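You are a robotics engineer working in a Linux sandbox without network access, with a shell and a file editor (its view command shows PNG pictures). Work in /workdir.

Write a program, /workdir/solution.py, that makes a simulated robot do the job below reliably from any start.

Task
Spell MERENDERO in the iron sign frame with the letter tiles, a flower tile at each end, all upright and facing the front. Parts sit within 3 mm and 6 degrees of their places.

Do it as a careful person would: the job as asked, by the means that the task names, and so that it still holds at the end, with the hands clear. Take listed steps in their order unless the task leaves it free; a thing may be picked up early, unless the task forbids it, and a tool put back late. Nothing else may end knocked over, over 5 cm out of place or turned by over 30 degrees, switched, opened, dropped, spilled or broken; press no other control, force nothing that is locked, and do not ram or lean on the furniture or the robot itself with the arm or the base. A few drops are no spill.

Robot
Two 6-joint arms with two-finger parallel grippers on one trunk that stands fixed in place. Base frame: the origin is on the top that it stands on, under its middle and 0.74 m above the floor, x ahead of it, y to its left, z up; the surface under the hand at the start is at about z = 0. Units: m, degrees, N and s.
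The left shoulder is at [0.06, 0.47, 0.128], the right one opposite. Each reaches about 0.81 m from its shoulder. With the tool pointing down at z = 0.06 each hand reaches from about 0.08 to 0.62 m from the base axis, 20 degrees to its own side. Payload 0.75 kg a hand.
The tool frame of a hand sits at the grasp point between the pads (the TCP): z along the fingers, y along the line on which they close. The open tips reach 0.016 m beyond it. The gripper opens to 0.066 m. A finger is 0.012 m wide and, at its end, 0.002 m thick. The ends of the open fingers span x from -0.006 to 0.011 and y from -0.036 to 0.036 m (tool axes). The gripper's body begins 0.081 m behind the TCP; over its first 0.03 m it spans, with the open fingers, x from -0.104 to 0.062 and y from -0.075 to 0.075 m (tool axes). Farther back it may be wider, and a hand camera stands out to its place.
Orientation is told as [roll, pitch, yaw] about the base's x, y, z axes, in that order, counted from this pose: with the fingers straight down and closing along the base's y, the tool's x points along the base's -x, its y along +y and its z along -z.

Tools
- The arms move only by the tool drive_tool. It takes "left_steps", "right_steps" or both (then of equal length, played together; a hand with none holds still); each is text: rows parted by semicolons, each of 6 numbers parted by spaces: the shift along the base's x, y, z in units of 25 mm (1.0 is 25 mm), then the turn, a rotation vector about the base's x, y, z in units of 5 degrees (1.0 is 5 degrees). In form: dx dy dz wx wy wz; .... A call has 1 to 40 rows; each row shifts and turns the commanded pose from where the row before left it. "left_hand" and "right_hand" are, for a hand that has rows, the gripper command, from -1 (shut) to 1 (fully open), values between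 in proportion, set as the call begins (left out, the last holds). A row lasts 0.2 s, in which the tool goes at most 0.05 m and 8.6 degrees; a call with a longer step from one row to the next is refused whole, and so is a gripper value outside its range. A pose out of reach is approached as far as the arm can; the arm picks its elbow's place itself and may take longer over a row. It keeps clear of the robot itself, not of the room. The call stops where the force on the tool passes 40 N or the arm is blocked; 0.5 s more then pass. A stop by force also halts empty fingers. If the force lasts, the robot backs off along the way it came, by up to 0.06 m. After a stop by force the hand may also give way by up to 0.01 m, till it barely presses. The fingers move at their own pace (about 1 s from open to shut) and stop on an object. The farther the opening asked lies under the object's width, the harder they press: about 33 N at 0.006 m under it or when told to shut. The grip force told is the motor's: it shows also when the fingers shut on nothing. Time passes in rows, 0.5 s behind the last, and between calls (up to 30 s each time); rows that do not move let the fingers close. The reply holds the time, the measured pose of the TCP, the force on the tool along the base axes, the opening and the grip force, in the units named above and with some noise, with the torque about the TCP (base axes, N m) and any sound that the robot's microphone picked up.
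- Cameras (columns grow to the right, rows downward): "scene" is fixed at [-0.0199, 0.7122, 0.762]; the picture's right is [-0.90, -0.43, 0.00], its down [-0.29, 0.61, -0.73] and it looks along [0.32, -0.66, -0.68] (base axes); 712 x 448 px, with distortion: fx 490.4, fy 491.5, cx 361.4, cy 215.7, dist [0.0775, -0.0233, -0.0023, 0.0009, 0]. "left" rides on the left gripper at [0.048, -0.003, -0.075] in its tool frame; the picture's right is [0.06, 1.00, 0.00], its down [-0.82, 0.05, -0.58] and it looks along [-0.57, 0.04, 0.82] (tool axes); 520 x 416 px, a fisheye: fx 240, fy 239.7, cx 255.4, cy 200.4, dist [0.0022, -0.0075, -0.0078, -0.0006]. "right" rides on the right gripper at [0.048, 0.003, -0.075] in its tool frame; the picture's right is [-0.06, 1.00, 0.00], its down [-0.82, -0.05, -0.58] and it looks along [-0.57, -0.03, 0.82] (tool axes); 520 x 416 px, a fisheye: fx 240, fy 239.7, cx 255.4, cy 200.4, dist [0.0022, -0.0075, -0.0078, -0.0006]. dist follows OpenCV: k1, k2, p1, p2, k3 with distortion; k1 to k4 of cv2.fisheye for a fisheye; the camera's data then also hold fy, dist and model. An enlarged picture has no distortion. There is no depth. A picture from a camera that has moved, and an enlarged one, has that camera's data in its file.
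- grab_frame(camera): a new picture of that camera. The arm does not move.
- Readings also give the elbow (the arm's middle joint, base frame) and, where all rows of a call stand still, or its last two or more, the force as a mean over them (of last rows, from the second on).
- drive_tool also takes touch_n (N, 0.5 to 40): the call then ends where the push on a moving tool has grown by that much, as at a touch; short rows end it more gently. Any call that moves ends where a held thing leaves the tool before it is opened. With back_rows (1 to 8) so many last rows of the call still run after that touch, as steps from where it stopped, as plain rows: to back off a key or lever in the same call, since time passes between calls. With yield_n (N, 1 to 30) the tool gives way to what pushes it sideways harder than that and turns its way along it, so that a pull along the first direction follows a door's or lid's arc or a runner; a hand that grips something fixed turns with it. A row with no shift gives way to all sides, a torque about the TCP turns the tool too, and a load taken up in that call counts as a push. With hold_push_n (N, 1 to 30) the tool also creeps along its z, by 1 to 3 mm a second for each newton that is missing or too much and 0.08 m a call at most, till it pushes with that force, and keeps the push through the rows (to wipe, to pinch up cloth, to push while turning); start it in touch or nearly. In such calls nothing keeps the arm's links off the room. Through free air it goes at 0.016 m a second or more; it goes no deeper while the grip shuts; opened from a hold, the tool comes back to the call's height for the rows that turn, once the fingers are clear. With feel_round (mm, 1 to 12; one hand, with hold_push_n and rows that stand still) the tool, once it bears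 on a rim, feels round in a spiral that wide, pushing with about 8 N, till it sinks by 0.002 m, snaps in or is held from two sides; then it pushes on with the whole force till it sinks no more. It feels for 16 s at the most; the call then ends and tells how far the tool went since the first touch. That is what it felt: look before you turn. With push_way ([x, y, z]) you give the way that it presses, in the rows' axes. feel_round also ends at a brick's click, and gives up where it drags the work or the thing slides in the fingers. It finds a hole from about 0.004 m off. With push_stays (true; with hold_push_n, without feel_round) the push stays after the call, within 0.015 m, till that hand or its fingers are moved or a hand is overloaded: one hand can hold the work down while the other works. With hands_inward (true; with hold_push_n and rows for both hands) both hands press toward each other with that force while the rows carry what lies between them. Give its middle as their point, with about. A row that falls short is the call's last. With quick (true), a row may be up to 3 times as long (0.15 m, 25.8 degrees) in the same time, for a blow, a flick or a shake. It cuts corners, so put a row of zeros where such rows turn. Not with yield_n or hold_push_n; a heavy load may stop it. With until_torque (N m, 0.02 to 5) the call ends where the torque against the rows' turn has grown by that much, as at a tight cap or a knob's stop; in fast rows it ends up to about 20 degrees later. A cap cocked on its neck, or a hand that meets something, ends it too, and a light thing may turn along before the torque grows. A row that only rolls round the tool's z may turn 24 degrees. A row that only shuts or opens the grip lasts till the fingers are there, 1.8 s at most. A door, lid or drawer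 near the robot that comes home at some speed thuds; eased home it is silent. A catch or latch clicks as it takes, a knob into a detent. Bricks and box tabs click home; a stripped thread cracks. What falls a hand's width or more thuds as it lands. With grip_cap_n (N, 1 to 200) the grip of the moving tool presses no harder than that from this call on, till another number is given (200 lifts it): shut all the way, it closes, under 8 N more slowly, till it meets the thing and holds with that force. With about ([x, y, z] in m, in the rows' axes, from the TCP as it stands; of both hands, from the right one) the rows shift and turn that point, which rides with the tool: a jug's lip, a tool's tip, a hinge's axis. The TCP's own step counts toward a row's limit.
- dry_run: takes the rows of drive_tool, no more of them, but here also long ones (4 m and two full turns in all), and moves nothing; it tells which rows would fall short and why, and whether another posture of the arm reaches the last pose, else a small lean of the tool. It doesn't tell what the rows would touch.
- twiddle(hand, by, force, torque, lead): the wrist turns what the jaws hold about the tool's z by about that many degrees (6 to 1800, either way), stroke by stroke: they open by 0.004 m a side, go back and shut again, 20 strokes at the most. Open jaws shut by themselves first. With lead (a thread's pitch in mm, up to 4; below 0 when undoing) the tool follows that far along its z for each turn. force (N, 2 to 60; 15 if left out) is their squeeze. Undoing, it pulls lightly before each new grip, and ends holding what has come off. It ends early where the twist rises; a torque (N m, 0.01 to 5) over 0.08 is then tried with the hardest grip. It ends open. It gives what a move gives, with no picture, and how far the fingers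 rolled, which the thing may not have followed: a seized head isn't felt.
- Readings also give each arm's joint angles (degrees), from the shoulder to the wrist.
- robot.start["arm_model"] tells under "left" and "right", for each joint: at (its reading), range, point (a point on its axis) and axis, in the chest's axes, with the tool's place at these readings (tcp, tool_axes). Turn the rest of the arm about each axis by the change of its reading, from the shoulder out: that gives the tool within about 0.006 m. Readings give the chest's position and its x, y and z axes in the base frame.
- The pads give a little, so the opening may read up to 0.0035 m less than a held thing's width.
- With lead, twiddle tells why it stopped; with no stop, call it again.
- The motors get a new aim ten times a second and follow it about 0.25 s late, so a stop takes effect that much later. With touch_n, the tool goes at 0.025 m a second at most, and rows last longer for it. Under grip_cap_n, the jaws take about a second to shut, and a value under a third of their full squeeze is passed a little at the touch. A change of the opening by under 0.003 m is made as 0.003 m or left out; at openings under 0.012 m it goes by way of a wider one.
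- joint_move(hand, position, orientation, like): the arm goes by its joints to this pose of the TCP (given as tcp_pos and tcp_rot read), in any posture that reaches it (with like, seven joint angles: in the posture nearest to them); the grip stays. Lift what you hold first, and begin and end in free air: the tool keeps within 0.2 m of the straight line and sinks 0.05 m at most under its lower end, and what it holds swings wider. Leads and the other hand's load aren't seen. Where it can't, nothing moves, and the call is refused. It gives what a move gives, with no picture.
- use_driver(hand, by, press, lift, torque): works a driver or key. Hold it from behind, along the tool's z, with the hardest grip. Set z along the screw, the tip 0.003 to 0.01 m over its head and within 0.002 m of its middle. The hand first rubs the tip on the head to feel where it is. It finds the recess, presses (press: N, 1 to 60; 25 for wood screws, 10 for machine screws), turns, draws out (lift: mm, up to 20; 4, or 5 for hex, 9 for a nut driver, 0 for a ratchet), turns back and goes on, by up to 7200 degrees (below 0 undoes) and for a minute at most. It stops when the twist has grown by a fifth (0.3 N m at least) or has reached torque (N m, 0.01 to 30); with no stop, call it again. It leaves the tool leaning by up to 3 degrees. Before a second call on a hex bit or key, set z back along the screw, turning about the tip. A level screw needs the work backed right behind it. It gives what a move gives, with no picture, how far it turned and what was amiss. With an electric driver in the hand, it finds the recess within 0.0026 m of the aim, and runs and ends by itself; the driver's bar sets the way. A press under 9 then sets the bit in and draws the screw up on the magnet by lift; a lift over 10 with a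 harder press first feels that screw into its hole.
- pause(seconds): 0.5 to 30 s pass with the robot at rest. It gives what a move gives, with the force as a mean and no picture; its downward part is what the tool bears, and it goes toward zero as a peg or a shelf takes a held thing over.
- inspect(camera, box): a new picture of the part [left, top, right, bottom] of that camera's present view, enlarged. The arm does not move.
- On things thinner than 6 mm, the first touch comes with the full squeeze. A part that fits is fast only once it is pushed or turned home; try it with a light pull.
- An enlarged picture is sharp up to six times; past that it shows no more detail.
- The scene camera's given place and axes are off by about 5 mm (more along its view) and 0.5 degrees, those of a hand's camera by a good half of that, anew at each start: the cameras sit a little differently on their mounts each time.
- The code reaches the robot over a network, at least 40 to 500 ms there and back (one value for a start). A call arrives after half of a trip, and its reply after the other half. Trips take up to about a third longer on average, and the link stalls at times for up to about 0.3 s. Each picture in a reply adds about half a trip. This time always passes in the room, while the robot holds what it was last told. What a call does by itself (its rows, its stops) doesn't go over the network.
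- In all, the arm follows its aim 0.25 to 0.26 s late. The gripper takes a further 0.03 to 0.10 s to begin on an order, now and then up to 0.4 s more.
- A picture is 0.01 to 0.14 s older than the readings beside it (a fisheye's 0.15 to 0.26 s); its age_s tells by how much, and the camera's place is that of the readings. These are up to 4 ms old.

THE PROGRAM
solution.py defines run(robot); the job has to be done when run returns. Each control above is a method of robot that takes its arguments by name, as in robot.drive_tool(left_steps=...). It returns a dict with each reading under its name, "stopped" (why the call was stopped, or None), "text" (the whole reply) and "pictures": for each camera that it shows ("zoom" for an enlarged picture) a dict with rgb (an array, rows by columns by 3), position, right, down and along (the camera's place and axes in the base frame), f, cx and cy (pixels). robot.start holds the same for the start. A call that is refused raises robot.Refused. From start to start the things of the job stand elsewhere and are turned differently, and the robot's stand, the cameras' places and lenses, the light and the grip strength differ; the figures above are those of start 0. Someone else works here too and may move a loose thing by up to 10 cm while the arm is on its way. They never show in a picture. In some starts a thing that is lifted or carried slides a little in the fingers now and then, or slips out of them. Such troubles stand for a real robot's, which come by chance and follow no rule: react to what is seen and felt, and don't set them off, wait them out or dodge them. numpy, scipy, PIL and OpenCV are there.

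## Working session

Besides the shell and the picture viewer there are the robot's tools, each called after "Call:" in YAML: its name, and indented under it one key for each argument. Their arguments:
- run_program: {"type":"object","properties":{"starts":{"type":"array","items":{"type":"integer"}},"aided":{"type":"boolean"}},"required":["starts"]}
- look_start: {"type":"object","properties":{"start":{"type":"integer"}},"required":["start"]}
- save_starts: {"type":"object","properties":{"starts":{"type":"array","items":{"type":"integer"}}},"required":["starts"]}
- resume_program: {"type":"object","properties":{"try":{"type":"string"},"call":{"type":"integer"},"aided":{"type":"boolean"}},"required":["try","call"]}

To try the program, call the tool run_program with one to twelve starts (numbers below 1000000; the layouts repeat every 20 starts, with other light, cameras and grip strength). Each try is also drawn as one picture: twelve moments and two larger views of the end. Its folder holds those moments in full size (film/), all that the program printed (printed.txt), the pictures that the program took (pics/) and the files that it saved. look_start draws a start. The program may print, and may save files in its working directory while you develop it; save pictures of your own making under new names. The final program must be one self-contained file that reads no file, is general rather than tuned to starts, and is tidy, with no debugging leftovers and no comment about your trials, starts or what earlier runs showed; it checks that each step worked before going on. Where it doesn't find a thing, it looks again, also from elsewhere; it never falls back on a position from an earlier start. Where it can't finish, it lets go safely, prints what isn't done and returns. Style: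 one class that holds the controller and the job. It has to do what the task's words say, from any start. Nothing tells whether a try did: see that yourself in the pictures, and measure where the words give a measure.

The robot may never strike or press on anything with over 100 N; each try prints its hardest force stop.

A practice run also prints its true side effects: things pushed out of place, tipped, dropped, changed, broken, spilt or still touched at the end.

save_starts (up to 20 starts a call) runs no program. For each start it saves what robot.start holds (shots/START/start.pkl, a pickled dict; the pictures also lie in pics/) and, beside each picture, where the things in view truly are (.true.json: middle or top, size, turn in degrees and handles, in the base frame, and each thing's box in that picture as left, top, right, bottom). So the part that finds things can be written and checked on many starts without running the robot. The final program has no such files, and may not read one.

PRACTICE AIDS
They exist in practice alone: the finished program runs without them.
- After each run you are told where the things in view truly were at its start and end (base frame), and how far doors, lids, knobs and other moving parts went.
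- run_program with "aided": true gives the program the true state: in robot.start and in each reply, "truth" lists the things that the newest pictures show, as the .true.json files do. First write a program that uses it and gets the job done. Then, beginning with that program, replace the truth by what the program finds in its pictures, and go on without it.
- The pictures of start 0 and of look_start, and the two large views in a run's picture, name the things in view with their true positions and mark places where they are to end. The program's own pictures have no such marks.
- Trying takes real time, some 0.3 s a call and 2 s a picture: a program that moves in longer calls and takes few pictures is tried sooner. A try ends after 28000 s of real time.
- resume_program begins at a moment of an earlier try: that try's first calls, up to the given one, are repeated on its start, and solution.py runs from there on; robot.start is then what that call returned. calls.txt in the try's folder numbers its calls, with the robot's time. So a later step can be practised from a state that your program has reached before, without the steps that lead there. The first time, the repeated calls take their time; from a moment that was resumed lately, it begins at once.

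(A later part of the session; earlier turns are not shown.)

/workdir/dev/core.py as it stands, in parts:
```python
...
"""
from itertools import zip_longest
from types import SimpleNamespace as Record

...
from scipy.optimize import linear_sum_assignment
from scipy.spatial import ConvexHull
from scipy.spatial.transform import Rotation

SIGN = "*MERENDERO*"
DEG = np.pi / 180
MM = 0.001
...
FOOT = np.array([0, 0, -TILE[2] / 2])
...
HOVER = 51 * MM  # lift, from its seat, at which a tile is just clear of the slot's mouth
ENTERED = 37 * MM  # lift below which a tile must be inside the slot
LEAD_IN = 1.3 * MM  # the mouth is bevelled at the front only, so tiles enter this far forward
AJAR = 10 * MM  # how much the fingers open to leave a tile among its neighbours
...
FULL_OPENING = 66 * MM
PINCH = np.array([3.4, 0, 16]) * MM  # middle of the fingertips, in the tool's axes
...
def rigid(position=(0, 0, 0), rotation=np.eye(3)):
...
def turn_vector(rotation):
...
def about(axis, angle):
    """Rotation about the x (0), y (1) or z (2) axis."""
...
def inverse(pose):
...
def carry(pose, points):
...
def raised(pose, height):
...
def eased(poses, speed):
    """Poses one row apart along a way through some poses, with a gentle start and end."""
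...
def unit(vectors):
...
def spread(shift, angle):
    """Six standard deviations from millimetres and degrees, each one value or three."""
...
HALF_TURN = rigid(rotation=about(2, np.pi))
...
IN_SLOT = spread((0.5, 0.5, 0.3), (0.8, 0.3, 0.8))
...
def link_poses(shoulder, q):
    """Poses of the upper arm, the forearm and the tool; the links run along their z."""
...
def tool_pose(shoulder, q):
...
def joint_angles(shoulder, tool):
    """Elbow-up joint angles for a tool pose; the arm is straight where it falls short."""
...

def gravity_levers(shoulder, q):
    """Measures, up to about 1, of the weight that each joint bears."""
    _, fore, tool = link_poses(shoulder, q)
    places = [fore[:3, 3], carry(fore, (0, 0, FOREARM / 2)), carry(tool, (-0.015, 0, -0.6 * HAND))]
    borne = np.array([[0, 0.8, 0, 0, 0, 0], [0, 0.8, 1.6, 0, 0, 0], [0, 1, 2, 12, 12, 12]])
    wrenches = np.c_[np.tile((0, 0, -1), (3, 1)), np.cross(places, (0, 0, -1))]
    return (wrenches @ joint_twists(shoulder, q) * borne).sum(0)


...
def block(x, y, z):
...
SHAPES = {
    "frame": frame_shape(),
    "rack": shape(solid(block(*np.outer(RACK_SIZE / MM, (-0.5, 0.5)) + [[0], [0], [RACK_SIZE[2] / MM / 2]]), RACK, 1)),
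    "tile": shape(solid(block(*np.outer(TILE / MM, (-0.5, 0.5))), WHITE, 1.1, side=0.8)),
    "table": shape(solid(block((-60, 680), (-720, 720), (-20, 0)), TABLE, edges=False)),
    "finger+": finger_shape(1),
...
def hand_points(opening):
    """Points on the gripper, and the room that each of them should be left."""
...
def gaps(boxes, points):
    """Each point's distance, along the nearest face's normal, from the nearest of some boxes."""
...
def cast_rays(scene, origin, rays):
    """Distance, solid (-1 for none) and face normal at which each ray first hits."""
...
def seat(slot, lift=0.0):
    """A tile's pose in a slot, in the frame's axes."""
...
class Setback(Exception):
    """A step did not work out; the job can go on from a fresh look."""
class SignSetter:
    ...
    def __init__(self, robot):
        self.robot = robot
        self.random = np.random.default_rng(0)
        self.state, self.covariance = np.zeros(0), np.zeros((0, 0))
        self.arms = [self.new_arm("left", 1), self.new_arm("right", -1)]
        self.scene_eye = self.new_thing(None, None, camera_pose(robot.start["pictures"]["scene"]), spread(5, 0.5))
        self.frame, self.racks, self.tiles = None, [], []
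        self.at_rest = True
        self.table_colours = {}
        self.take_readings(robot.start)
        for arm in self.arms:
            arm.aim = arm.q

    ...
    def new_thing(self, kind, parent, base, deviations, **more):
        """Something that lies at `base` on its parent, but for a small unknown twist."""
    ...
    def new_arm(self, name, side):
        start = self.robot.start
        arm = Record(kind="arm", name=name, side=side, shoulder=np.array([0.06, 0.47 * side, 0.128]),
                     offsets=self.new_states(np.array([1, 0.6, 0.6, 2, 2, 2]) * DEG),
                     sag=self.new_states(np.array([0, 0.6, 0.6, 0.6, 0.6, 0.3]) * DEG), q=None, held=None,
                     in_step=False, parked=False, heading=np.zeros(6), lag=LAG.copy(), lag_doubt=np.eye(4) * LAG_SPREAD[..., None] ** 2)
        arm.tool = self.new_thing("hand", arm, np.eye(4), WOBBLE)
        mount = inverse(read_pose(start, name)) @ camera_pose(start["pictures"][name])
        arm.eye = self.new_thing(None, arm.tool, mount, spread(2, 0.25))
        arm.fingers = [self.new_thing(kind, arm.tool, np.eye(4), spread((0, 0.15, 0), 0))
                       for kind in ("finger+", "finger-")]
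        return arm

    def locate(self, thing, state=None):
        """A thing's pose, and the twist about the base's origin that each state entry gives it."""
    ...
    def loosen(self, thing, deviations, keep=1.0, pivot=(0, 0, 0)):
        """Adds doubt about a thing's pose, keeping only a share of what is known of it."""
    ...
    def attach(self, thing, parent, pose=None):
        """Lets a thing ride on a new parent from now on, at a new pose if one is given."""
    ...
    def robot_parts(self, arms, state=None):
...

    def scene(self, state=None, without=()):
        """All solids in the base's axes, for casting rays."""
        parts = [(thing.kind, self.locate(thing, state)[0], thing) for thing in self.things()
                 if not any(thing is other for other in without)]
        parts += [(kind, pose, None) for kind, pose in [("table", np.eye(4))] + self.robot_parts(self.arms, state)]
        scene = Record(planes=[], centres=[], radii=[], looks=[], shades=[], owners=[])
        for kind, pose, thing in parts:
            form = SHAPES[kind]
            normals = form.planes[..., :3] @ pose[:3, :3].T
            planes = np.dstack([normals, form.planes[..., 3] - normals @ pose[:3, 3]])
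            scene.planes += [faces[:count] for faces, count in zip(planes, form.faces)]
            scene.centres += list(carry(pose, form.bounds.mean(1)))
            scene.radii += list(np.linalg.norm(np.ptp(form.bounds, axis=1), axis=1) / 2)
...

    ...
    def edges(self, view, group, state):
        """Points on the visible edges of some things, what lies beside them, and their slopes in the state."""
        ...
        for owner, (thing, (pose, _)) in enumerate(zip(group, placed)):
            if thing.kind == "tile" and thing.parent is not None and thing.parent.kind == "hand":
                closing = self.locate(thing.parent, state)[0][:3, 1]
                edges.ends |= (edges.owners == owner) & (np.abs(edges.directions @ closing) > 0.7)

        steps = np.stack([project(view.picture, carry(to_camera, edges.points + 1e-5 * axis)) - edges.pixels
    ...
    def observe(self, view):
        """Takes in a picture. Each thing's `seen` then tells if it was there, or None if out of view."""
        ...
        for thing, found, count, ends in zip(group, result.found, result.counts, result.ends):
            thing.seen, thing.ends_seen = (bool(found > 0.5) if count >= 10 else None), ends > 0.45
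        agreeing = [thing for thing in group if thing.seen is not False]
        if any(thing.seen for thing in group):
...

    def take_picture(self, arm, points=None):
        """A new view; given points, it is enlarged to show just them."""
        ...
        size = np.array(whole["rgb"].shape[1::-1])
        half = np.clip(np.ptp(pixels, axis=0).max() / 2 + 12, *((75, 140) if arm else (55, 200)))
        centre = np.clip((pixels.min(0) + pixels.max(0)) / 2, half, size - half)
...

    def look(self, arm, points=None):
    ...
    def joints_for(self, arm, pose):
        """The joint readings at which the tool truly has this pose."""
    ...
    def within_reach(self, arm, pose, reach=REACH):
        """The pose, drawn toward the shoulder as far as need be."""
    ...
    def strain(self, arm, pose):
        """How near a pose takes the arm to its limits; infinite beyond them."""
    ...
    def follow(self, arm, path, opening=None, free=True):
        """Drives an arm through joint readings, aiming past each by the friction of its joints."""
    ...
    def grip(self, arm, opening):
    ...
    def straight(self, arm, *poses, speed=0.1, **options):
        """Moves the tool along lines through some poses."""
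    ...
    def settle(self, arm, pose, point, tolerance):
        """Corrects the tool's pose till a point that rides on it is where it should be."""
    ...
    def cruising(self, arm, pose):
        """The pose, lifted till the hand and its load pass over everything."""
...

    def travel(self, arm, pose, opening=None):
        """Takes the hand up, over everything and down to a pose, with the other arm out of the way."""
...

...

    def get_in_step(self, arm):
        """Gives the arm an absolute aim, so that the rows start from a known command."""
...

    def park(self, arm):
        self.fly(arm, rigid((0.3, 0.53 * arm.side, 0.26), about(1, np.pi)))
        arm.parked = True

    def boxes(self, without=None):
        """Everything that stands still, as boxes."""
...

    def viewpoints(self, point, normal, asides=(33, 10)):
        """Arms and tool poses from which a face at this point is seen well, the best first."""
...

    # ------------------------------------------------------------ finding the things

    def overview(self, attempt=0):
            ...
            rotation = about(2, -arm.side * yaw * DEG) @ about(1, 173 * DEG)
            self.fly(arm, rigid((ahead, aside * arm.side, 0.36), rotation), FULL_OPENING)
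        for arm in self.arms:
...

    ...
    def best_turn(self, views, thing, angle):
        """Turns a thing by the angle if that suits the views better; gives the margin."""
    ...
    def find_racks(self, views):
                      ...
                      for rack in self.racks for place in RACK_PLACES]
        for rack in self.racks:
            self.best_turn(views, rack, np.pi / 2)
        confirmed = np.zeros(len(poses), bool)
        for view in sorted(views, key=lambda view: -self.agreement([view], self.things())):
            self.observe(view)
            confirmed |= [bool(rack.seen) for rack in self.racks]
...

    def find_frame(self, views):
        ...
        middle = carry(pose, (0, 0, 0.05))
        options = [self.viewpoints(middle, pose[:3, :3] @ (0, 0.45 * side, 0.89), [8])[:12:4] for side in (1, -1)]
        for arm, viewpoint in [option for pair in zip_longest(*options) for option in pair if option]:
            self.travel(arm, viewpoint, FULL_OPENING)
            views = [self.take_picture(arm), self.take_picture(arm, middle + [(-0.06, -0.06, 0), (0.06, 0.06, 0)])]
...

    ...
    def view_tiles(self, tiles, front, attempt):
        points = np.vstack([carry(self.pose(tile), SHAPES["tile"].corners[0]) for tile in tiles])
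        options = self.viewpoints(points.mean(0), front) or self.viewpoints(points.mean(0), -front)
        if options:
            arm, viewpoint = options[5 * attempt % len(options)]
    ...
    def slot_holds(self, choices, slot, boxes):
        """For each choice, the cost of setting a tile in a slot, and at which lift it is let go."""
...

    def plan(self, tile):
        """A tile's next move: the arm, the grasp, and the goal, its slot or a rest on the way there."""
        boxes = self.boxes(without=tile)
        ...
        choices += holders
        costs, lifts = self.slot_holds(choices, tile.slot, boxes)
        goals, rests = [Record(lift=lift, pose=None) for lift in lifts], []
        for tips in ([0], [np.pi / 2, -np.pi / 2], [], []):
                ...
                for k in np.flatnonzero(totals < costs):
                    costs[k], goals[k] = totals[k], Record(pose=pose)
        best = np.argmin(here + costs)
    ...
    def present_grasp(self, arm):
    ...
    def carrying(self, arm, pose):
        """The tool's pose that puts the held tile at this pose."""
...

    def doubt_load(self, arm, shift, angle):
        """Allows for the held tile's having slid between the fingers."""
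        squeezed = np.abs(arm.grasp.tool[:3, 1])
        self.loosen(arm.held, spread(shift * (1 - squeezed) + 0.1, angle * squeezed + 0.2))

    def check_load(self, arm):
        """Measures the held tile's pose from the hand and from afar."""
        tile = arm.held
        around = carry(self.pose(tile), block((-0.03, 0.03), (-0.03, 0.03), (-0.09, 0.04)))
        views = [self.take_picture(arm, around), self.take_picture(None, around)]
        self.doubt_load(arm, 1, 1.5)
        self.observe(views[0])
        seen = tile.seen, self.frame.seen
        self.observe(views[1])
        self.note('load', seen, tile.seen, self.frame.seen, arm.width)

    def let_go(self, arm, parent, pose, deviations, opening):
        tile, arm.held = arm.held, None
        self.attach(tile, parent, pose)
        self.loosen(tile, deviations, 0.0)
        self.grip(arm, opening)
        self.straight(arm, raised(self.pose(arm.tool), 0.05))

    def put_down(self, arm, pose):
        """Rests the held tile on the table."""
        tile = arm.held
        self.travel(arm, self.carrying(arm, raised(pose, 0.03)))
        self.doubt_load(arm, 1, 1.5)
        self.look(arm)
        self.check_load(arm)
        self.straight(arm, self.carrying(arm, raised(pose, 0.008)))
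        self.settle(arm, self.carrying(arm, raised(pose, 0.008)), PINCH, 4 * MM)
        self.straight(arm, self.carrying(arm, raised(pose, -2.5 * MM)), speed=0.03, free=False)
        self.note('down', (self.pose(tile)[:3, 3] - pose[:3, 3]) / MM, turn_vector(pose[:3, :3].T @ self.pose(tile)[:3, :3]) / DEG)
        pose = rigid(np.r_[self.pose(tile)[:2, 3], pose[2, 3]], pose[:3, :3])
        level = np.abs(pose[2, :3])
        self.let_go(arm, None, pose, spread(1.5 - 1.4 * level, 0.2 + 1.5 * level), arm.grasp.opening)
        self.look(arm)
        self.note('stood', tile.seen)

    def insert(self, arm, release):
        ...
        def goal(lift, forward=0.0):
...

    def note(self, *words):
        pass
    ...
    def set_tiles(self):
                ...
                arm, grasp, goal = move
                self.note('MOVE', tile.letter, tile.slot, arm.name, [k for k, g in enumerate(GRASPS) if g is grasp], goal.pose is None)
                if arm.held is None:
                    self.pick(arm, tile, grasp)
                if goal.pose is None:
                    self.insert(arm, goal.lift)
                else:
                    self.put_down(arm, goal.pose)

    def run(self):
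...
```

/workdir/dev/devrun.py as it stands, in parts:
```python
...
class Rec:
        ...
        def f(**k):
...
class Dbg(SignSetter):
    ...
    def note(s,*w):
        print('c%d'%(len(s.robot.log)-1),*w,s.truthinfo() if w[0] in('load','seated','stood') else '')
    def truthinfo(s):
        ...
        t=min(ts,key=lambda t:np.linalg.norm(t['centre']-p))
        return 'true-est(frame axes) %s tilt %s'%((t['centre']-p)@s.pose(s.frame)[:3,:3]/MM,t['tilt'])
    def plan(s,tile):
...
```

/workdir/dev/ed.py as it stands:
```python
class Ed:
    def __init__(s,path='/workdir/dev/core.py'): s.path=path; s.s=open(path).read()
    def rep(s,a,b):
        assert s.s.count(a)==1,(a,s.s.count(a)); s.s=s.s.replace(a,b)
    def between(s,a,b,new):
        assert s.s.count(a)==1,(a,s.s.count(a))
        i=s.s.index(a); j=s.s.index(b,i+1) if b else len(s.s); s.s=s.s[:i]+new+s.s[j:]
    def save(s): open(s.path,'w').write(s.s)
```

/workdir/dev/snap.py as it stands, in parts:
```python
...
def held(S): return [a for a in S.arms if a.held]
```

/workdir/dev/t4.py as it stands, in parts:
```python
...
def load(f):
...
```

View /workdir/pics/a.png

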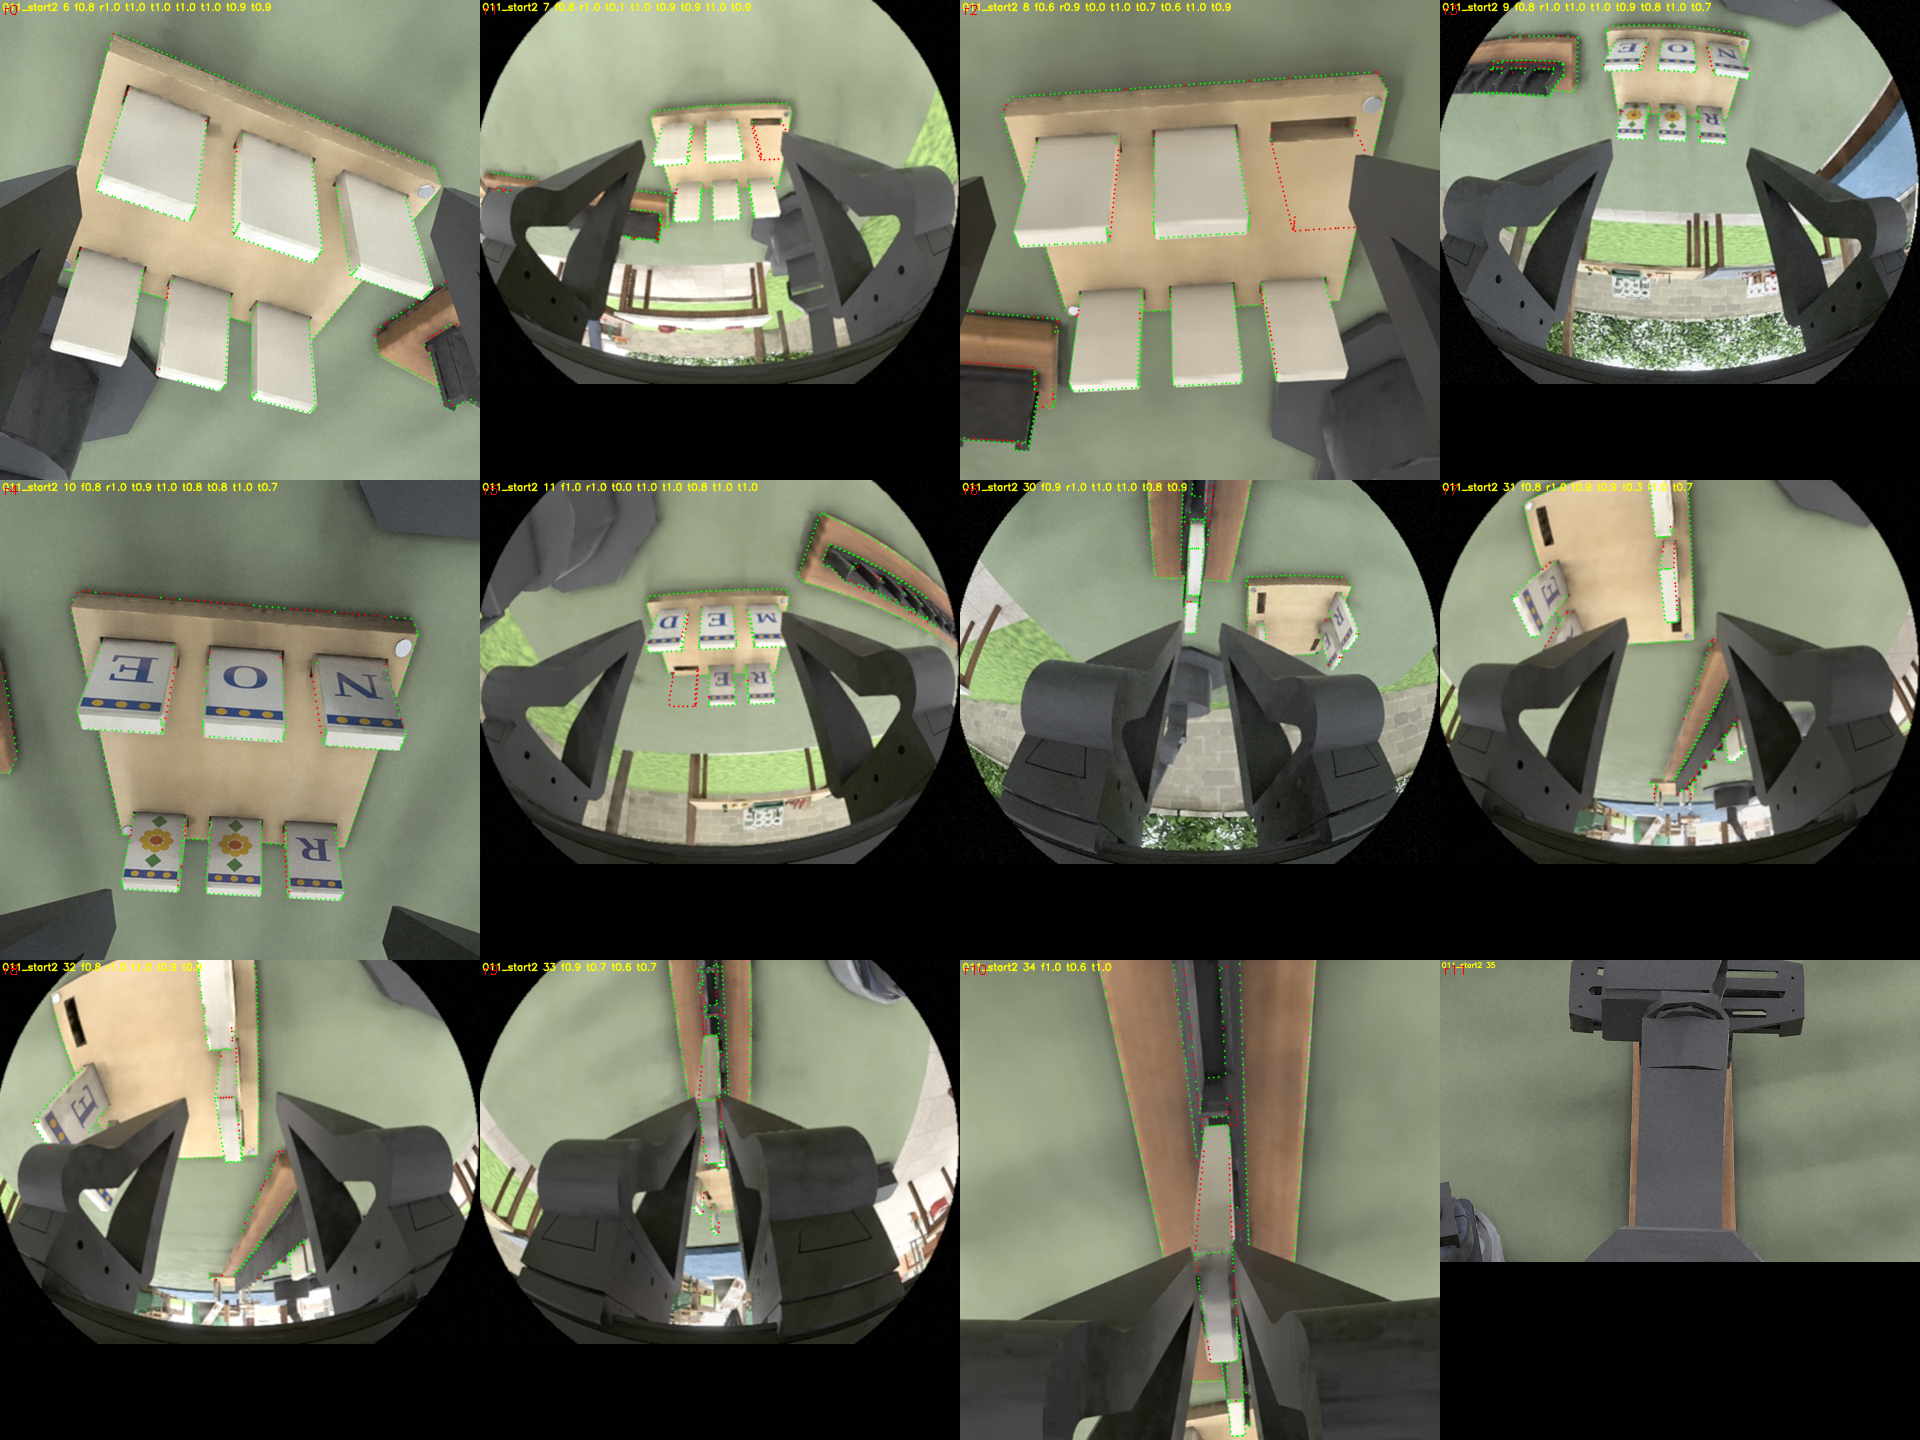

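```bash
cd /workdir/dev; cp core.py core_bak4.py; cat > edit3.py <<'EOF'
from ed import Ed
e=Ed()
e.rep("from itertools import zip_longest\n","from itertools import islice, product\n")
e.rep("from scipy.spatial import ConvexHull\n","from scipy.spatial import ConvexHull\nfrom scipy.spatial.distance import cdist\n")
e.rep('''def gravity_levers(shoulder, q):''','''def arm_balls(shoulder, q):
    """Centres and radii of balls that enclose an arm and its load."""
    upper, fore, tool = link_poses(shoulder, q)
    along = np.outer(np.linspace(0, 0.3, 6), (0, 0, 1))
    hand = [(0, 0, -0.16), (-0.025, 0, -0.1), (0, 0, -0.03), (0, 0, 0.04)]
    return np.vstack([carry(upper, along), carry(fore, along), carry(tool, hand)]), np.r_[[0.06] * 13, 0.11, 0.06, 0.05]


def gravity_levers(shoulder, q):''')
e.rep('''        self.scene_eye = self.new_thing(''','''        self.arms[0].other, self.arms[1].other = self.arms[::-1]
        self.scene_eye = self.new_thing(''')
e.rep("in_step=False, parked=False, heading","in_step=False, heading")
e.rep('''    def scene(self, state=None, without=()):''','''    def scene(self, state=None, without=(), arms=None):''')
e.rep("self.robot_parts(self.arms, state)]","self.robot_parts(arms or self.arms, state)]")
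e.rep('''            if thing.kind == "tile" and thing.parent is not None and thing.parent.kind == "hand":
                closing = self.locate(thing.parent, state)[0][:3, 1]
                edges.ends |= (edges.owners == owner) & (np.abs(edges.directions @ closing) > 0.7)
''','''            if thing.kind == "tile":
                edges.ends |= (edges.owners == owner) & (np.abs(edges.directions @ pose[:3, 0]) > 0.7)
''')
e.rep('''            thing.seen, thing.ends_seen = (bool(found > 0.5) if count >= 10 else None), ends > 0.45
''','''            thing.seen, thing.match, thing.ends_seen = (bool(found > 0.5) if count >= 10 else None), found, ends > 0.45
''')
e.rep("*((75, 140) if arm else (55, 200)))","*((45, 140) if arm else (45, 200)))")
e.between("    def travel(self, arm, pose, opening=None):","    def get_in_step(self, arm):",'''    def flight(self, arm, pose):
        """Joint readings that take the hand up, over everything and down to a pose."""
        present = self.pose(arm.tool)
        first, last = (joint_angles(arm.shoulder, self.cruising(arm, end)) for end in (present, pose))
        shares = np.linspace(0, 1, 2 + int(np.abs(last - first).max() / (8 * DEG)))
        over = [self.cruising(arm, tool_pose(arm.shoulder, first + share * (last - first))) for share in shares]
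        return [self.joints_for(arm, self.within_reach(arm, step)) for step in eased([present, *over, pose], 0.2)]

    def passes(self, arm, path):
        """Whether an arm keeps well clear of the other arm and of the trunk all along a path."""
        centres, radii = arm_balls(arm.other.shoulder, arm.other.q)
        own, own_radii = (np.concatenate(part) for part in zip(*[arm_balls(arm.shoulder, q) for q in path]))
        room = np.minimum((cdist(own, centres) - radii).min(1), np.hypot(own[:, 0], own[:, 1]))
        return (room - own_radii).min() > 0.04

    def fly(self, arm, pose, opening=None):
        if not arm.in_step:
            self.get_in_step(arm)
        self.follow(arm, self.flight(arm, pose), opening)

    def travel(self, arm, pose, opening=None):
        """Flies to a pose, after sending the other arm away if it is in the way."""
        if not self.passes(arm, self.flight(arm, pose)):
            self.park(arm.other)
        self.fly(arm, pose, opening)

''')
e.rep("about(1, np.pi)))\n        arm.parked = True\n","about(1, np.pi)))\n")
e.between("    def viewpoints(self, point, normal","    # ------------------------------------------------------------ finding",'''    def viewpoints(self, point, normals, asides=(33, 10), heights=(45, 55, 65, 80), distances=(0.27,), arms=None):
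        """Yields arms and tool poses from which a face at a point is seen well, the best first.

        Heights are the angles of the line of sight, asides those between it and the fingers.
        """
        found = []
        for normal, swing, height in product(normals, (0, -20, 20, -40, 40, -60, 60, -100, 100, -140, 140, 180), heights):
            sight = about(2, np.arctan2(normal[1], normal[0]) + swing * DEG) @ about(1, -(height + 90) * DEG)
            squareness = -sight[:, 2] @ normal
            for arm, aside, distance in product(arms or self.arms, asides, distances) if squareness > 0.2 else ():
                rotation = sight @ about(1, -aside * DEG) @ about(2, np.pi)
                pose = rigid(point - distance * sight[:, 2] - rotation @ arm.eye.base[:3, 3], rotation)
                merit = squareness - 0.08 * self.strain(arm, pose) - 0.7 * distance - 0.4 * bool(arm.held)
                if merit > -1 and not (arm.held and aside > 10):
                    found.append((merit, arm, pose))
        boxes, (points, _) = self.boxes(), hand_points(FULL_OPENING)
        for _, arm, pose in sorted(found, key=lambda entry: -entry[0]):
            if gaps(boxes, carry(pose, points)).min() > (0.08 if arm.held else 0.03):
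                yield arm, pose

''')
e.rep("            self.fly(arm, rigid((ahead, aside * arm.side, 0.36), rotation), FULL_OPENING)","            self.travel(arm, rigid((ahead, aside * arm.side, 0.36), rotation), FULL_OPENING)")
e.rep('''        options = [self.viewpoints(middle, pose[:3, :3] @ (0, 0.45 * side, 0.89), [8])[:12:4] for side in (1, -1)]
        for arm, viewpoint in [option for pair in zip_longest(*options) for option in pair if option]:
''','''        sides = [pose[:3, :3] @ (0, 0.45 * side, 0.89) for side in (1, -1)]
        for arm, viewpoint in islice(self.viewpoints(middle, sides, [8]), 0, 20, 4):
''')
e.rep('''        options = self.viewpoints(points.mean(0), front) or self.viewpoints(points.mean(0), -front)
''','''        options = list(self.viewpoints(points.mean(0), [front])) or list(self.viewpoints(points.mean(0), [-front]))
''')
e.rep('''        for rack in self.racks:
            self.best_turn(views, rack, np.pi / 2)
''','''        for rack in self.racks:
            self.best_turn(views, rack, np.pi / 2)
            if self.pose(rack)[0, 1] < 0:  # the side toward the robot is read first
                self.attach(rack, None, self.pose(rack) @ HALF_TURN)
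''')
e.between("    def doubt_load(self, arm, shift, angle):","    def note(self, *words):",'''    def doubt_load(self, arm, shift, angle):
        """Allows for the held tile's having slid between the fingers."""
        squeezed = np.abs(arm.grasp.tool[:3, 1])
        pinch = carry(self.present_grasp(arm).tool, PINCH)
        self.loosen(arm.held, spread(shift * (1 - squeezed) + 0.1, angle * squeezed + 0.2), pivot=pinch)

    def post_witness(self, arm, goal):
        """Sets the other hand to watch the held tile, on its way to a goal, from the side that its
        own hand cannot see. Gives that arm, or None if only the scene camera is left for it."""
        witness, closing = arm.other, self.pose(arm.tool)[:3, 1]
        points = np.vstack([carry(pose, SHAPES["tile"].corners[0]) for pose in (self.pose(arm.held), goal)])
        scene = self.scene(without=[arm.held], arms=[arm])
        for _, pose in self.viewpoints(points.mean(0), [closing, -closing], (33, 50), (15, 25, 38),
                                       (0.3, 0.42, 0.55, 0.7), [witness]):
            origin = (pose @ witness.eye.base)[:3, 3]
            clear = cast_rays(scene, origin, unit(points - origin))[0] > np.linalg.norm(points - origin, axis=1) - 0.05
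            if clear.mean() > 0.9 and self.passes(witness, self.flight(witness, pose)):
                self.note('witness', np.linalg.norm(origin - points.mean(0)).round(2), unit(origin - points.mean(0)) @ self.pose(arm.held)[:3, :3])
                self.fly(witness, pose, FULL_OPENING)
                self.look(witness)
                return witness
        self.note('no witness')
        self.park(witness)
        return None

    def surroundings(self, tile):
        return carry(self.pose(tile), block((-0.05, 0.05), (-0.01, 0.01), (-0.1, 0.05)))

    def check_load(self, arm, witness):
        """Measures how the held tile lies between the fingers."""
        tile = arm.held
        view = self.take_picture(witness, self.surroundings(tile))
        for shift, angle in ((1.5, 3), (5, 12)):
            self.doubt_load(arm, shift, angle)
            self.observe(view)
            self.note('load', tile.seen, round(tile.match, 2), tile.ends_seen, arm.width)
            if tile.seen and tile.match > 0.7 and tile.ends_seen:
                break
        if not tile.seen:
            raise Setback("the held tile was not seen")

    def let_go(self, arm, parent, pose, deviations, opening):
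        tile, arm.held = arm.held, None
        self.attach(tile, parent, pose)
        self.loosen(tile, deviations, 0.0)
        self.grip(arm, opening)
        self.straight(arm, raised(self.pose(arm.tool), 0.05))

    def put_down(self, arm, pose):
        """Rests the held tile on the table."""
        tile = arm.held
        self.travel(arm, self.carrying(arm, raised(pose, 0.04)))
        self.look(arm)
        witness = self.post_witness(arm, pose)
        self.check_load(arm, witness)
        self.straight(arm, self.carrying(arm, raised(pose, 0.008)))
        self.settle(arm, self.carrying(arm, raised(pose, 0.008)), PINCH, 4 * MM)
        self.straight(arm, self.carrying(arm, raised(pose, -2.5 * MM)), speed=0.03, free=False)
        self.note('down', (self.pose(tile)[:3, 3] - pose[:3, 3]) / MM, turn_vector(pose[:3, :3].T @ self.pose(tile)[:3, :3]) / DEG)
        pose = rigid(np.r_[self.pose(tile)[:2, 3], pose[2, 3]], pose[:3, :3])
        level = np.abs(pose[2, :3])
        self.let_go(arm, None, pose, spread(1.5 - 1.4 * level, 0.2 + 1.5 * level), arm.grasp.opening)
        self.look(witness, self.surroundings(tile))
        self.note('stood', tile.seen, round(tile.match, 2))
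        if not tile.seen:
            raise Setback("a tile did not stay where it was rested")

    def over_slot(self, arm, lift):
        """The tool's pose that holds its tile so far above its seat."""
        forward = LEAD_IN * np.clip((lift - ENTERED - 2 * MM) / (4 * MM), 0, 1)
        return self.carrying(arm, self.pose(self.frame) @ rigid((0, -forward, 0)) @ seat(arm.held.slot, lift))

    def foot_offset(self, tile):
        """Where a tile's foot is, from where it should end, in the frame's axes."""
        return carry(inverse(self.pose(self.frame) @ seat(tile.slot)) @ self.pose(tile), FOOT) - FOOT

    def sink(self, arm, *lifts):
        """Lowers the held tile gently through these lifts; gives the lift that it has reached."""
        self.straight(arm, *[self.over_slot(arm, lift) for lift in lifts], speed=0.025, free=False)
        self.note('sink', round(lifts[-1] / MM), self.foot_offset(arm.held) / MM)
        return self.foot_offset(arm.held)[2]

    def enter_slot(self, arm, witness):
        """One try at bringing the held tile's foot into the slot's mouth; tells if it went in."""
        tile = arm.held
        above = max(self.foot_offset(tile)[2] - 0.02, HOVER + 8 * MM)
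        self.straight(arm, self.over_slot(arm, above), self.over_slot(arm, HOVER))
        self.check_load(arm, witness)
        self.look(arm, self.surroundings(tile))
        self.note('hover', self.foot_offset(tile) / MM)
        for _ in range(2):
            if np.linalg.norm(self.foot_offset(tile)[:2] + (0, LEAD_IN)) > 2.5 * MM:
                self.straight(arm, self.over_slot(arm, HOVER))
                self.note('again', self.foot_offset(tile) / MM)
        return (self.sink(arm, HOVER - 3 * MM, ENTERED + 6 * MM, ENTERED + 2 * MM, ENTERED - 3 * MM) < ENTERED
                or self.sink(arm, ENTERED - 6 * MM) < ENTERED)

    def insert(self, arm):
        """Sets the held tile in its slot, unless it has slid so far that it needs a new grasp."""
        tile = arm.held
        self.travel(arm, self.over_slot(arm, 0.1))
        self.loosen(self.frame, spread((1, 1, 0), (0, 0, 0.2)))
        self.look(arm)
        self.note('frame', self.frame.seen, round(self.frame.match, 2), self.frame.ends_seen)
        if not self.frame.seen:
            raise Setback("the frame is not where it was")
        witness = self.post_witness(arm, self.pose(self.frame) @ seat(tile.slot, HOVER))
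        self.note('frame', self.frame.seen, round(self.frame.match, 2), self.frame.ends_seen)
        self.check_load(arm, witness)
        for _ in range(6):
            (cost,), (release,) = self.slot_holds([(arm, self.present_grasp(arm))], tile.slot, self.boxes(without=tile))
            if cost == np.inf:
                return
            if self.enter_slot(arm, witness):
                break
        else:
            raise Setback("a tile does not enter its slot")
        lift, before = self.foot_offset(tile)[2], np.inf
        while release + 4 * MM < lift < before - 3 * MM:
            lift, before = self.sink(arm, max(release, lift - 15 * MM)), lift
        self.let_go(arm, self.frame, self.pose(self.frame) @ seat(tile.slot), IN_SLOT + spread((0, 0, 3), 0), arm.grasp.width + AJAR)
        self.look(witness, self.surroundings(tile))
        self.note('seated', tile.seen, round(tile.match, 2), tile.ends_seen, self.foot_offset(tile) / MM)
        self.attach(tile, self.frame, self.pose(self.frame) @ seat(tile.slot))
        self.loosen(tile, IN_SLOT, 0.0)

''')
e.rep("        goals, rests = [Record(lift=lift, pose=None) for lift in lifts], []","        goals, rests = [None] * len(choices), []")
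e.rep("        costs, lifts = self.slot_holds(choices, tile.slot, boxes)\n","        costs = self.slot_holds(choices, tile.slot, boxes)[0]\n")
e.rep("totals[k], Record(pose=pose)","totals[k], pose")
e.rep("and the goal, its slot or a rest on the way there.","and a rest on the way, or None for its slot.")
e.rep("if g is grasp], goal.pose is None)","if g is grasp], goal is None)")
e.rep('''                if goal.pose is None:
                    self.insert(arm, goal.lift)
                else:
                    self.put_down(arm, goal.pose)
''','''                if goal is None:
                    self.insert(arm)
                else:
                    self.put_down(arm, goal)
''')
e.save()
EOF
python3 edit3.py
python3 - <<'EOF'
from ed import Ed
e=Ed('/workdir/dev/devrun.py')
e.rep("in('load','seated','stood')","in('hover','seated','stood')")
e.between("        return 'true-est(frame axes)","    def plan",'''        f=[x for x in T if 'frame' in x['name']]
        rel=''
        if f:
            F=rigid(list(f[0]['centre'][:2])+[0],about(2,f[0]['yaw']*DEG)); E=inverse(s.pose(s.frame))@s.pose(s.cur)
            rel='rel %s esttilt %s'%((carry(inverse(F),t['centre'])-E[:3,3])/MM,np.degrees(E[:2,2]))
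        return 'TRUE-est %s tilt %s %s'%((t['centre']-p)@s.pose(s.frame)[:3,:3]/MM,t['tilt'],rel)
''')
e.save()
EOF
python3 -c "
import pickle
l=pickle.load(open('/workdir/runs/011_start2/log.pkl','rb'))
print(l[0][2]['truth'][:3]); 
for n,k,r in l[:30]:
    print(n,{a:(b if len(str(b))<40 else '...') for a,b in k.items()},r.get('clock'),[p['rgb'].shape for p in r['pictures'].values()])
print(l[46][2]['text'])
"
```

```text
[{'name': 'iron sign frame', 'centre': [0.188, 0.015, 0.036], 'size': [0.468, 0.08, 0.072], 'yaw': -103.0, 'tilt': 0, 'foot_top_z': [0.0, 0.072]}, {'name': 'flower tile', 'centre': [0.31, 0.375, 0.042], 'size': [0.035, 0.008, 0.075], 'yaw': -90.0, 'tilt': 0, 'foot_top_z': [0.004, 0.079]}, {'name': 'letter tile', 'centre': [0.21, -0.263, 0.042], 'size': [0.035, 0.008, 0.075], 'yaw': -90.0, 'tilt': 0, 'foot_top_z': [0.004, 0.079]}]
start {} 0.0 [(448, 712, 3), (416, 520, 3), (416, 520, 3)]
joint_move {'hand': 'left', 'position': '...', 'orientation': '...'} 0.9 []
drive_tool {'left_steps': '...', 'left_hand': 1.0} 2.5 []
joint_move {'hand': 'right', 'position': '...', 'orientation': '...'} 3.6 []
drive_tool {'right_steps': '...', 'right_hand': 1.0} 6.3 []
pause {'seconds': 0.5} 7.6 []
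grab_frame {'camera': 'left'} None [(416, 520, 3)]
grab_frame {'camera': 'right'} None [(416, 520, 3)]
grab_frame {'camera': 'scene'} None [(448, 712, 3)]
drive_tool {'right_steps': '...'} 17.0 []
drive_tool {'left_steps': '...', 'left_hand': 1.0} 19.4 []
pause {'seconds': 0.5} 20.8 []
grab_frame {'camera': 'left'} None [(416, 520, 3)]
inspect {'camera': 'left', 'box': [169, 6, 336, 173]} None [(520, 520, 3)]
drive_tool {'left_steps': '...', 'left_hand': 1.0} 27.7 []
pause {'seconds': 0.5} 29.1 []
grab_frame {'camera': 'left'} None [(416, 520, 3)]
inspect {'camera': 'left', 'box': [163, 93, 344, 275]} None [(520, 520, 3)]
drive_tool {'left_steps': '...'} 36.1 []
drive_tool {'right_steps': '...', 'right_hand': 1.0} 42.0 []
pause {'seconds': 0.5} 43.4 []
grab_frame {'camera': 'right'} None [(416, 520, 3)]
inspect {'camera': 'right', 'box': [172, 90, 353, 272]} None [(520, 520, 3)]
drive_tool {'right_steps': '...'} 51.1 []
drive_tool {'left_steps': '...', 'left_hand': 1.0} 53.3 []
pause {'seconds': 0.5} 54.6 []
grab_frame {'camera': 'left'} None [(416, 520, 3)]
inspect {'camera': 'left', 'box': [163, 4, 347, 188]} None [(520, 520, 3)]
drive_tool {'left_steps': '...'} 58.4 []
drive_tool {'right_steps': '...', 'right_hand': 1.0} 61.0 []
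1.19 times; it has an f, cx and cy of its own
```

Call:
run_program:
  starts: [1,2,6,8,9,10]
  aided: true

```text
start 1: the program ran to its end; ended at 75 s after 44 calls; force stops 0; side effects: sign tile is still touched; picture: runs/012_start1/film.png
truly, at the start (base frame, m): iron sign frame middle [0.418, 0.033, 0.036], turned -158.0 degrees; flower tile middle [0.24, -0.275, 0.042], turned 90.0 degrees; letter tile middle [0.34, 0.363, 0.042], turned 90.0 degrees; letter tile middle [0.34, -0.223, 0.042], turned 90.0 degrees; letter tile middle [0.24, -0.327, 0.042], turned 90.0 degrees; letter tile middle [0.24, 0.415, 0.042], turned 90.0 degrees; letter tile middle [0.34, -0.327, 0.042], turned 90.0 degrees; letter tile middle [0.34, 0.467, 0.042], turned 90.0 degrees; letter tile middle [0.34, 0.415, 0.042], turned 90.0 degrees; letter tile middle [0.24, 0.363, 0.042], turned 90.0 degrees; letter tile middle [0.34, -0.275, 0.042], turned 90.0 degrees; flower tile middle [0.24, -0.223, 0.042], turned 90.0 degrees
truly, at the end (base frame, m): iron sign frame middle [0.418, 0.033, 0.036], turned -158.0 degrees; flower tile middle [0.131, 0.046, 0.071], turned 90.0 degrees; letter tile middle [0.34, 0.363, 0.042], turned 90.0 degrees; letter tile middle [0.34, -0.223, 0.042], turned 90.0 degrees; letter tile middle [0.24, -0.327, 0.042], turned 90.0 degrees; letter tile middle [0.24, 0.415, 0.042], turned 90.0 degrees; letter tile middle [0.34, -0.327, 0.042], turned 90.0 degrees; letter tile middle [0.34, 0.415, 0.042], turned 90.0 degrees; letter tile middle [0.24, 0.363, 0.042], turned 90.0 degrees; letter tile middle [0.34, -0.275, 0.042], turned 90.0 degrees; flower tile middle [0.24, -0.223, 0.042], turned 90.0 degrees
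Setback('the held tile was not seen')

start 2: the program ran to its end; ended at 122 s after 73 calls; force stops 0; side effects: sign tile is still touched; picture: runs/012_start2/film.png
truly, at the start (base frame, m): iron sign frame middle [0.188, 0.015, 0.036], turned -103.0 degrees; flower tile middle [0.31, 0.375, 0.042], turned -90.0 degrees; letter tile middle [0.21, -0.263, 0.042], turned -90.0 degrees; letter tile middle [0.21, 0.323, 0.042], turned -90.0 degrees; letter tile middle [0.31, 0.427, 0.042], turned -90.0 degrees; letter tile middle [0.31, -0.315, 0.042], turned -90.0 degrees; letter tile middle [0.21, 0.427, 0.042], turned -90.0 degrees; letter tile middle [0.21, -0.367, 0.042], turned -90.0 degrees; letter tile middle [0.21, -0.315, 0.042], turned -90.0 degrees; letter tile middle [0.31, -0.263, 0.042], turned -90.0 degrees; letter tile middle [0.21, 0.375, 0.042], turned -90.0 degrees; flower tile middle [0.31, 0.323, 0.042], turned -90.0 degrees
truly, at the end (base frame, m): iron sign frame middle [0.188, 0.015, 0.036], turned -103.0 degrees; flower tile middle [0.143, -0.18, 0.168], turned -103.0 degrees; letter tile middle [0.225, 0.17, 0.066], turned -103.0 degrees; letter tile middle [0.21, 0.323, 0.042], turned -90.0 degrees; letter tile middle [0.31, 0.427, 0.042], turned -90.0 degrees; letter tile middle [0.31, -0.315, 0.042], turned -90.0 degrees; letter tile middle [0.21, 0.427, 0.042], turned -90.0 degrees; letter tile middle [0.21, -0.367, 0.042], turned -90.0 degrees; letter tile middle [0.21, -0.315, 0.042], turned -90.0 degrees; letter tile middle [0.31, -0.263, 0.042], turned -90.0 degrees; letter tile middle [0.21, 0.375, 0.042], turned -90.0 degrees; flower tile middle [0.31, 0.323, 0.042], turned -90.0 degrees
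Setback('the held tile was not seen')

start 6: the program ran to its end; ended at 557 s after 345 calls; force stops 0; side effects: sign tile is still touched; picture: runs/012_start6/film.png
truly, at the start (base frame, m): iron sign frame middle [0.298, -0.16, 0.036], turned -16.0 degrees; flower tile middle [0.36, 0.275, 0.042], turned -90.0 degrees; letter tile middle [0.26, -0.363, 0.042], turned -90.0 degrees; letter tile middle [0.26, 0.223, 0.042], turned -90.0 degrees; letter tile middle [0.36, 0.327, 0.042], turned -90.0 degrees; letter tile middle [0.36, -0.415, 0.042], turned -90.0 degrees; letter tile middle [0.26, 0.327, 0.042], turned -90.0 degrees; letter tile middle [0.26, -0.467, 0.042], turned -90.0 degrees; letter tile middle [0.26, -0.415, 0.042], turned -90.0 degrees; letter tile middle [0.36, -0.363, 0.042], turned -90.0 degrees; letter tile middle [0.26, 0.275, 0.042], turned -90.0 degrees; flower tile middle [0.36, 0.223, 0.042], turned -90.0 degrees
truly, at the end (base frame, m): iron sign frame middle [0.298, -0.16, 0.036], turned -16.0 degrees; flower tile middle [0.36, 0.275, 0.042], turned -90.0 degrees; letter tile middle [0.26, -0.363, 0.042], turned -90.0 degrees; letter tile middle [0.259, -0.149, 0.066], turned -15.0 degrees; letter tile middle [0.413, -0.192, 0.066], turned -16.0 degrees; letter tile middle [0.374, -0.181, 0.066], turned -16.0 degrees; letter tile middle [0.297, -0.16, 0.066], turned -16.0 degrees; letter tile middle [0.336, -0.171, 0.066], turned -16.0 degrees; letter tile middle [0.26, -0.415, 0.042], turned -90.0 degrees; letter tile middle [0.223, -0.14, 0.165], turned -16.0 degrees; letter tile middle [0.451, -0.203, 0.066], turned -16.0 degrees; flower tile middle [0.49, -0.214, 0.066], turned -16.0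 degrees
Setback('the held tile was not seen')

start 8: the program ran to its end; ended at 480 s after 368 calls; force stops 0; side effects: none; picture: runs/012_start8/film.png
truly, at the start (base frame, m): iron sign frame middle [0.289, -0.077, 0.036], turned -83.0 degrees; flower tile middle [0.36, 0.275, 0.042], turned -90.0 degrees; letter tile middle [0.26, -0.363, 0.042], turned -90.0 degrees; letter tile middle [0.26, 0.223, 0.042], turned -90.0 degrees; letter tile middle [0.36, 0.327, 0.042], turned -90.0 degrees; letter tile middle [0.36, -0.415, 0.042], turned -90.0 degrees; letter tile middle [0.26, 0.327, 0.042], turned -90.0 degrees; letter tile middle [0.26, -0.467, 0.042], turned -90.0 degrees; letter tile middle [0.26, -0.415, 0.042], turned -90.0 degrees; letter tile middle [0.36, -0.363, 0.042], turned -90.0 degrees; letter tile middle [0.26, 0.275, 0.042], turned -90.0 degrees; flower tile middle [0.36, 0.223, 0.042], turned -90.0 degrees
truly, at the end (base frame, m): iron sign frame middle [0.289, -0.077, 0.036], turned -83.0 degrees; flower tile middle [0.266, 0.122, 0.066], turned -83.0 degrees; letter tile middle [0.271, 0.082, 0.066], turned -85.0 degrees; letter tile middle [0.276, 0.042, 0.066], turned -83.0 degrees; letter tile middle [0.28, 0.003, 0.066], turned -84.0 degrees; letter tile middle [0.298, -0.156, 0.066], turned -83.0 degrees; letter tile middle [0.29, -0.077, 0.066], turned -83.0 degrees; letter tile middle [0.294, -0.116, 0.066], turned -83.0 degrees; letter tile middle [0.285, -0.037, 0.066], turned -83.0 degrees; letter tile middle [0.303, -0.196, 0.066], turned -83.0 degrees; letter tile middle [0.308, -0.236, 0.066], turned -84.0 degrees; flower tile middle [0.313, -0.276, 0.066], turned -83.0 degrees

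start 9: the program ran to its end; ended at 548 s after 341 calls; force stops 0; side effects: none; picture: runs/012_start9/film.png
truly, at the start (base frame, m): iron sign frame middle [0.265, -0.035, 0.036], turned 42.0 degrees; flower tile middle [0.31, 0.275, 0.042], turned -90.0 degrees; letter tile middle [0.21, -0.363, 0.042], turned -90.0 degrees; letter tile middle [0.21, 0.223, 0.042], turned -90.0 degrees; letter tile middle [0.31, 0.327, 0.042], turned -90.0 degrees; letter tile middle [0.31, -0.415, 0.042], turned -90.0 degrees; letter tile middle [0.21, 0.327, 0.042], turned -90.0 degrees; letter tile middle [0.21, -0.467, 0.042], turned -90.0 degrees; letter tile middle [0.21, -0.415, 0.042], turned -90.0 degrees; letter tile middle [0.31, -0.363, 0.042], turned -90.0 degrees; letter tile middle [0.21, 0.275, 0.042], turned -90.0 degrees; flower tile middle [0.31, 0.223, 0.042], turned -90.0 degrees
truly, at the end (base frame, m): iron sign frame middle [0.265, -0.035, 0.036], turned 42.0 degrees; flower tile middle [0.415, 0.098, 0.066], turned 42.0 degrees; letter tile middle [0.146, -0.142, 0.066], turned 42.0 degrees; letter tile middle [0.324, 0.018, 0.066], turned 42.0 degrees; letter tile middle [0.354, 0.045, 0.066], turned 42.0 degrees; letter tile middle [0.175, -0.114, 0.066], turned 42.0 degrees; letter tile middle [0.265, -0.035, 0.066], turned 42.0 degrees; letter tile middle [0.295, -0.008, 0.066], turned 41.0 degrees; letter tile middle [0.235, -0.061, 0.066], turned 42.0 degrees; letter tile middle [0.205, -0.088, 0.066], turned 42.0 degrees; letter tile middle [0.385, 0.071, 0.066], turned 42.0 degrees; flower tile middle [0.115, -0.168, 0.066], turned 42.0 degrees

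start 10: the program ran to its end; ended at 92 s after 62 calls; force stops 0; side effects: sign tile is still touched; picture: runs/012_start10/film.png
truly, at the start (base frame, m): iron sign frame middle [0.324, -0.124, 0.036], turned -82.0 degrees; flower tile middle [0.36, 0.225, 0.042], turned -90.0 degrees; letter tile middle [0.26, -0.413, 0.042], turned -90.0 degrees; letter tile middle [0.26, 0.173, 0.042], turned -90.0 degrees; letter tile middle [0.36, 0.277, 0.042], turned -90.0 degrees; letter tile middle [0.36, -0.465, 0.042], turned -90.0 degrees; letter tile middle [0.26, 0.277, 0.042], turned -90.0 degrees; letter tile middle [0.26, -0.517, 0.042], turned -90.0 degrees; letter tile middle [0.26, -0.465, 0.042], turned -90.0 degrees; letter tile middle [0.36, -0.413, 0.042], turned -90.0 degrees; letter tile middle [0.26, 0.225, 0.042], turned -90.0 degrees; flower tile middle [0.36, 0.173, 0.042], turned -90.0 degrees
truly, at the end (base frame, m): iron sign frame middle [0.324, -0.124, 0.036], turned -82.0 degrees; flower tile middle [0.36, 0.225, 0.042], turned -90.0 degrees; letter tile middle [0.26, -0.413, 0.042], turned -90.0 degrees; letter tile middle [0.26, 0.173, 0.042], turned -90.0 degrees; letter tile middle [0.315, -0.043, 0.172], turned -82.0 degrees; letter tile middle [0.36, -0.465, 0.042], turned -90.0 degrees; letter tile middle [0.324, -0.124, 0.066], turned -82.0 degrees; letter tile middle [0.26, -0.517, 0.042], turned -90.0 degrees; letter tile middle [0.26, -0.465, 0.042], turned -90.0 degrees; letter tile middle [0.36, -0.413, 0.042], turned -90.0 degrees; letter tile middle [0.26, 0.225, 0.042], turned -90.0 degrees; flower tile middle [0.36, 0.173, 0.042], turned -90.0 degrees
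Setback('the held tile was not seen')
```

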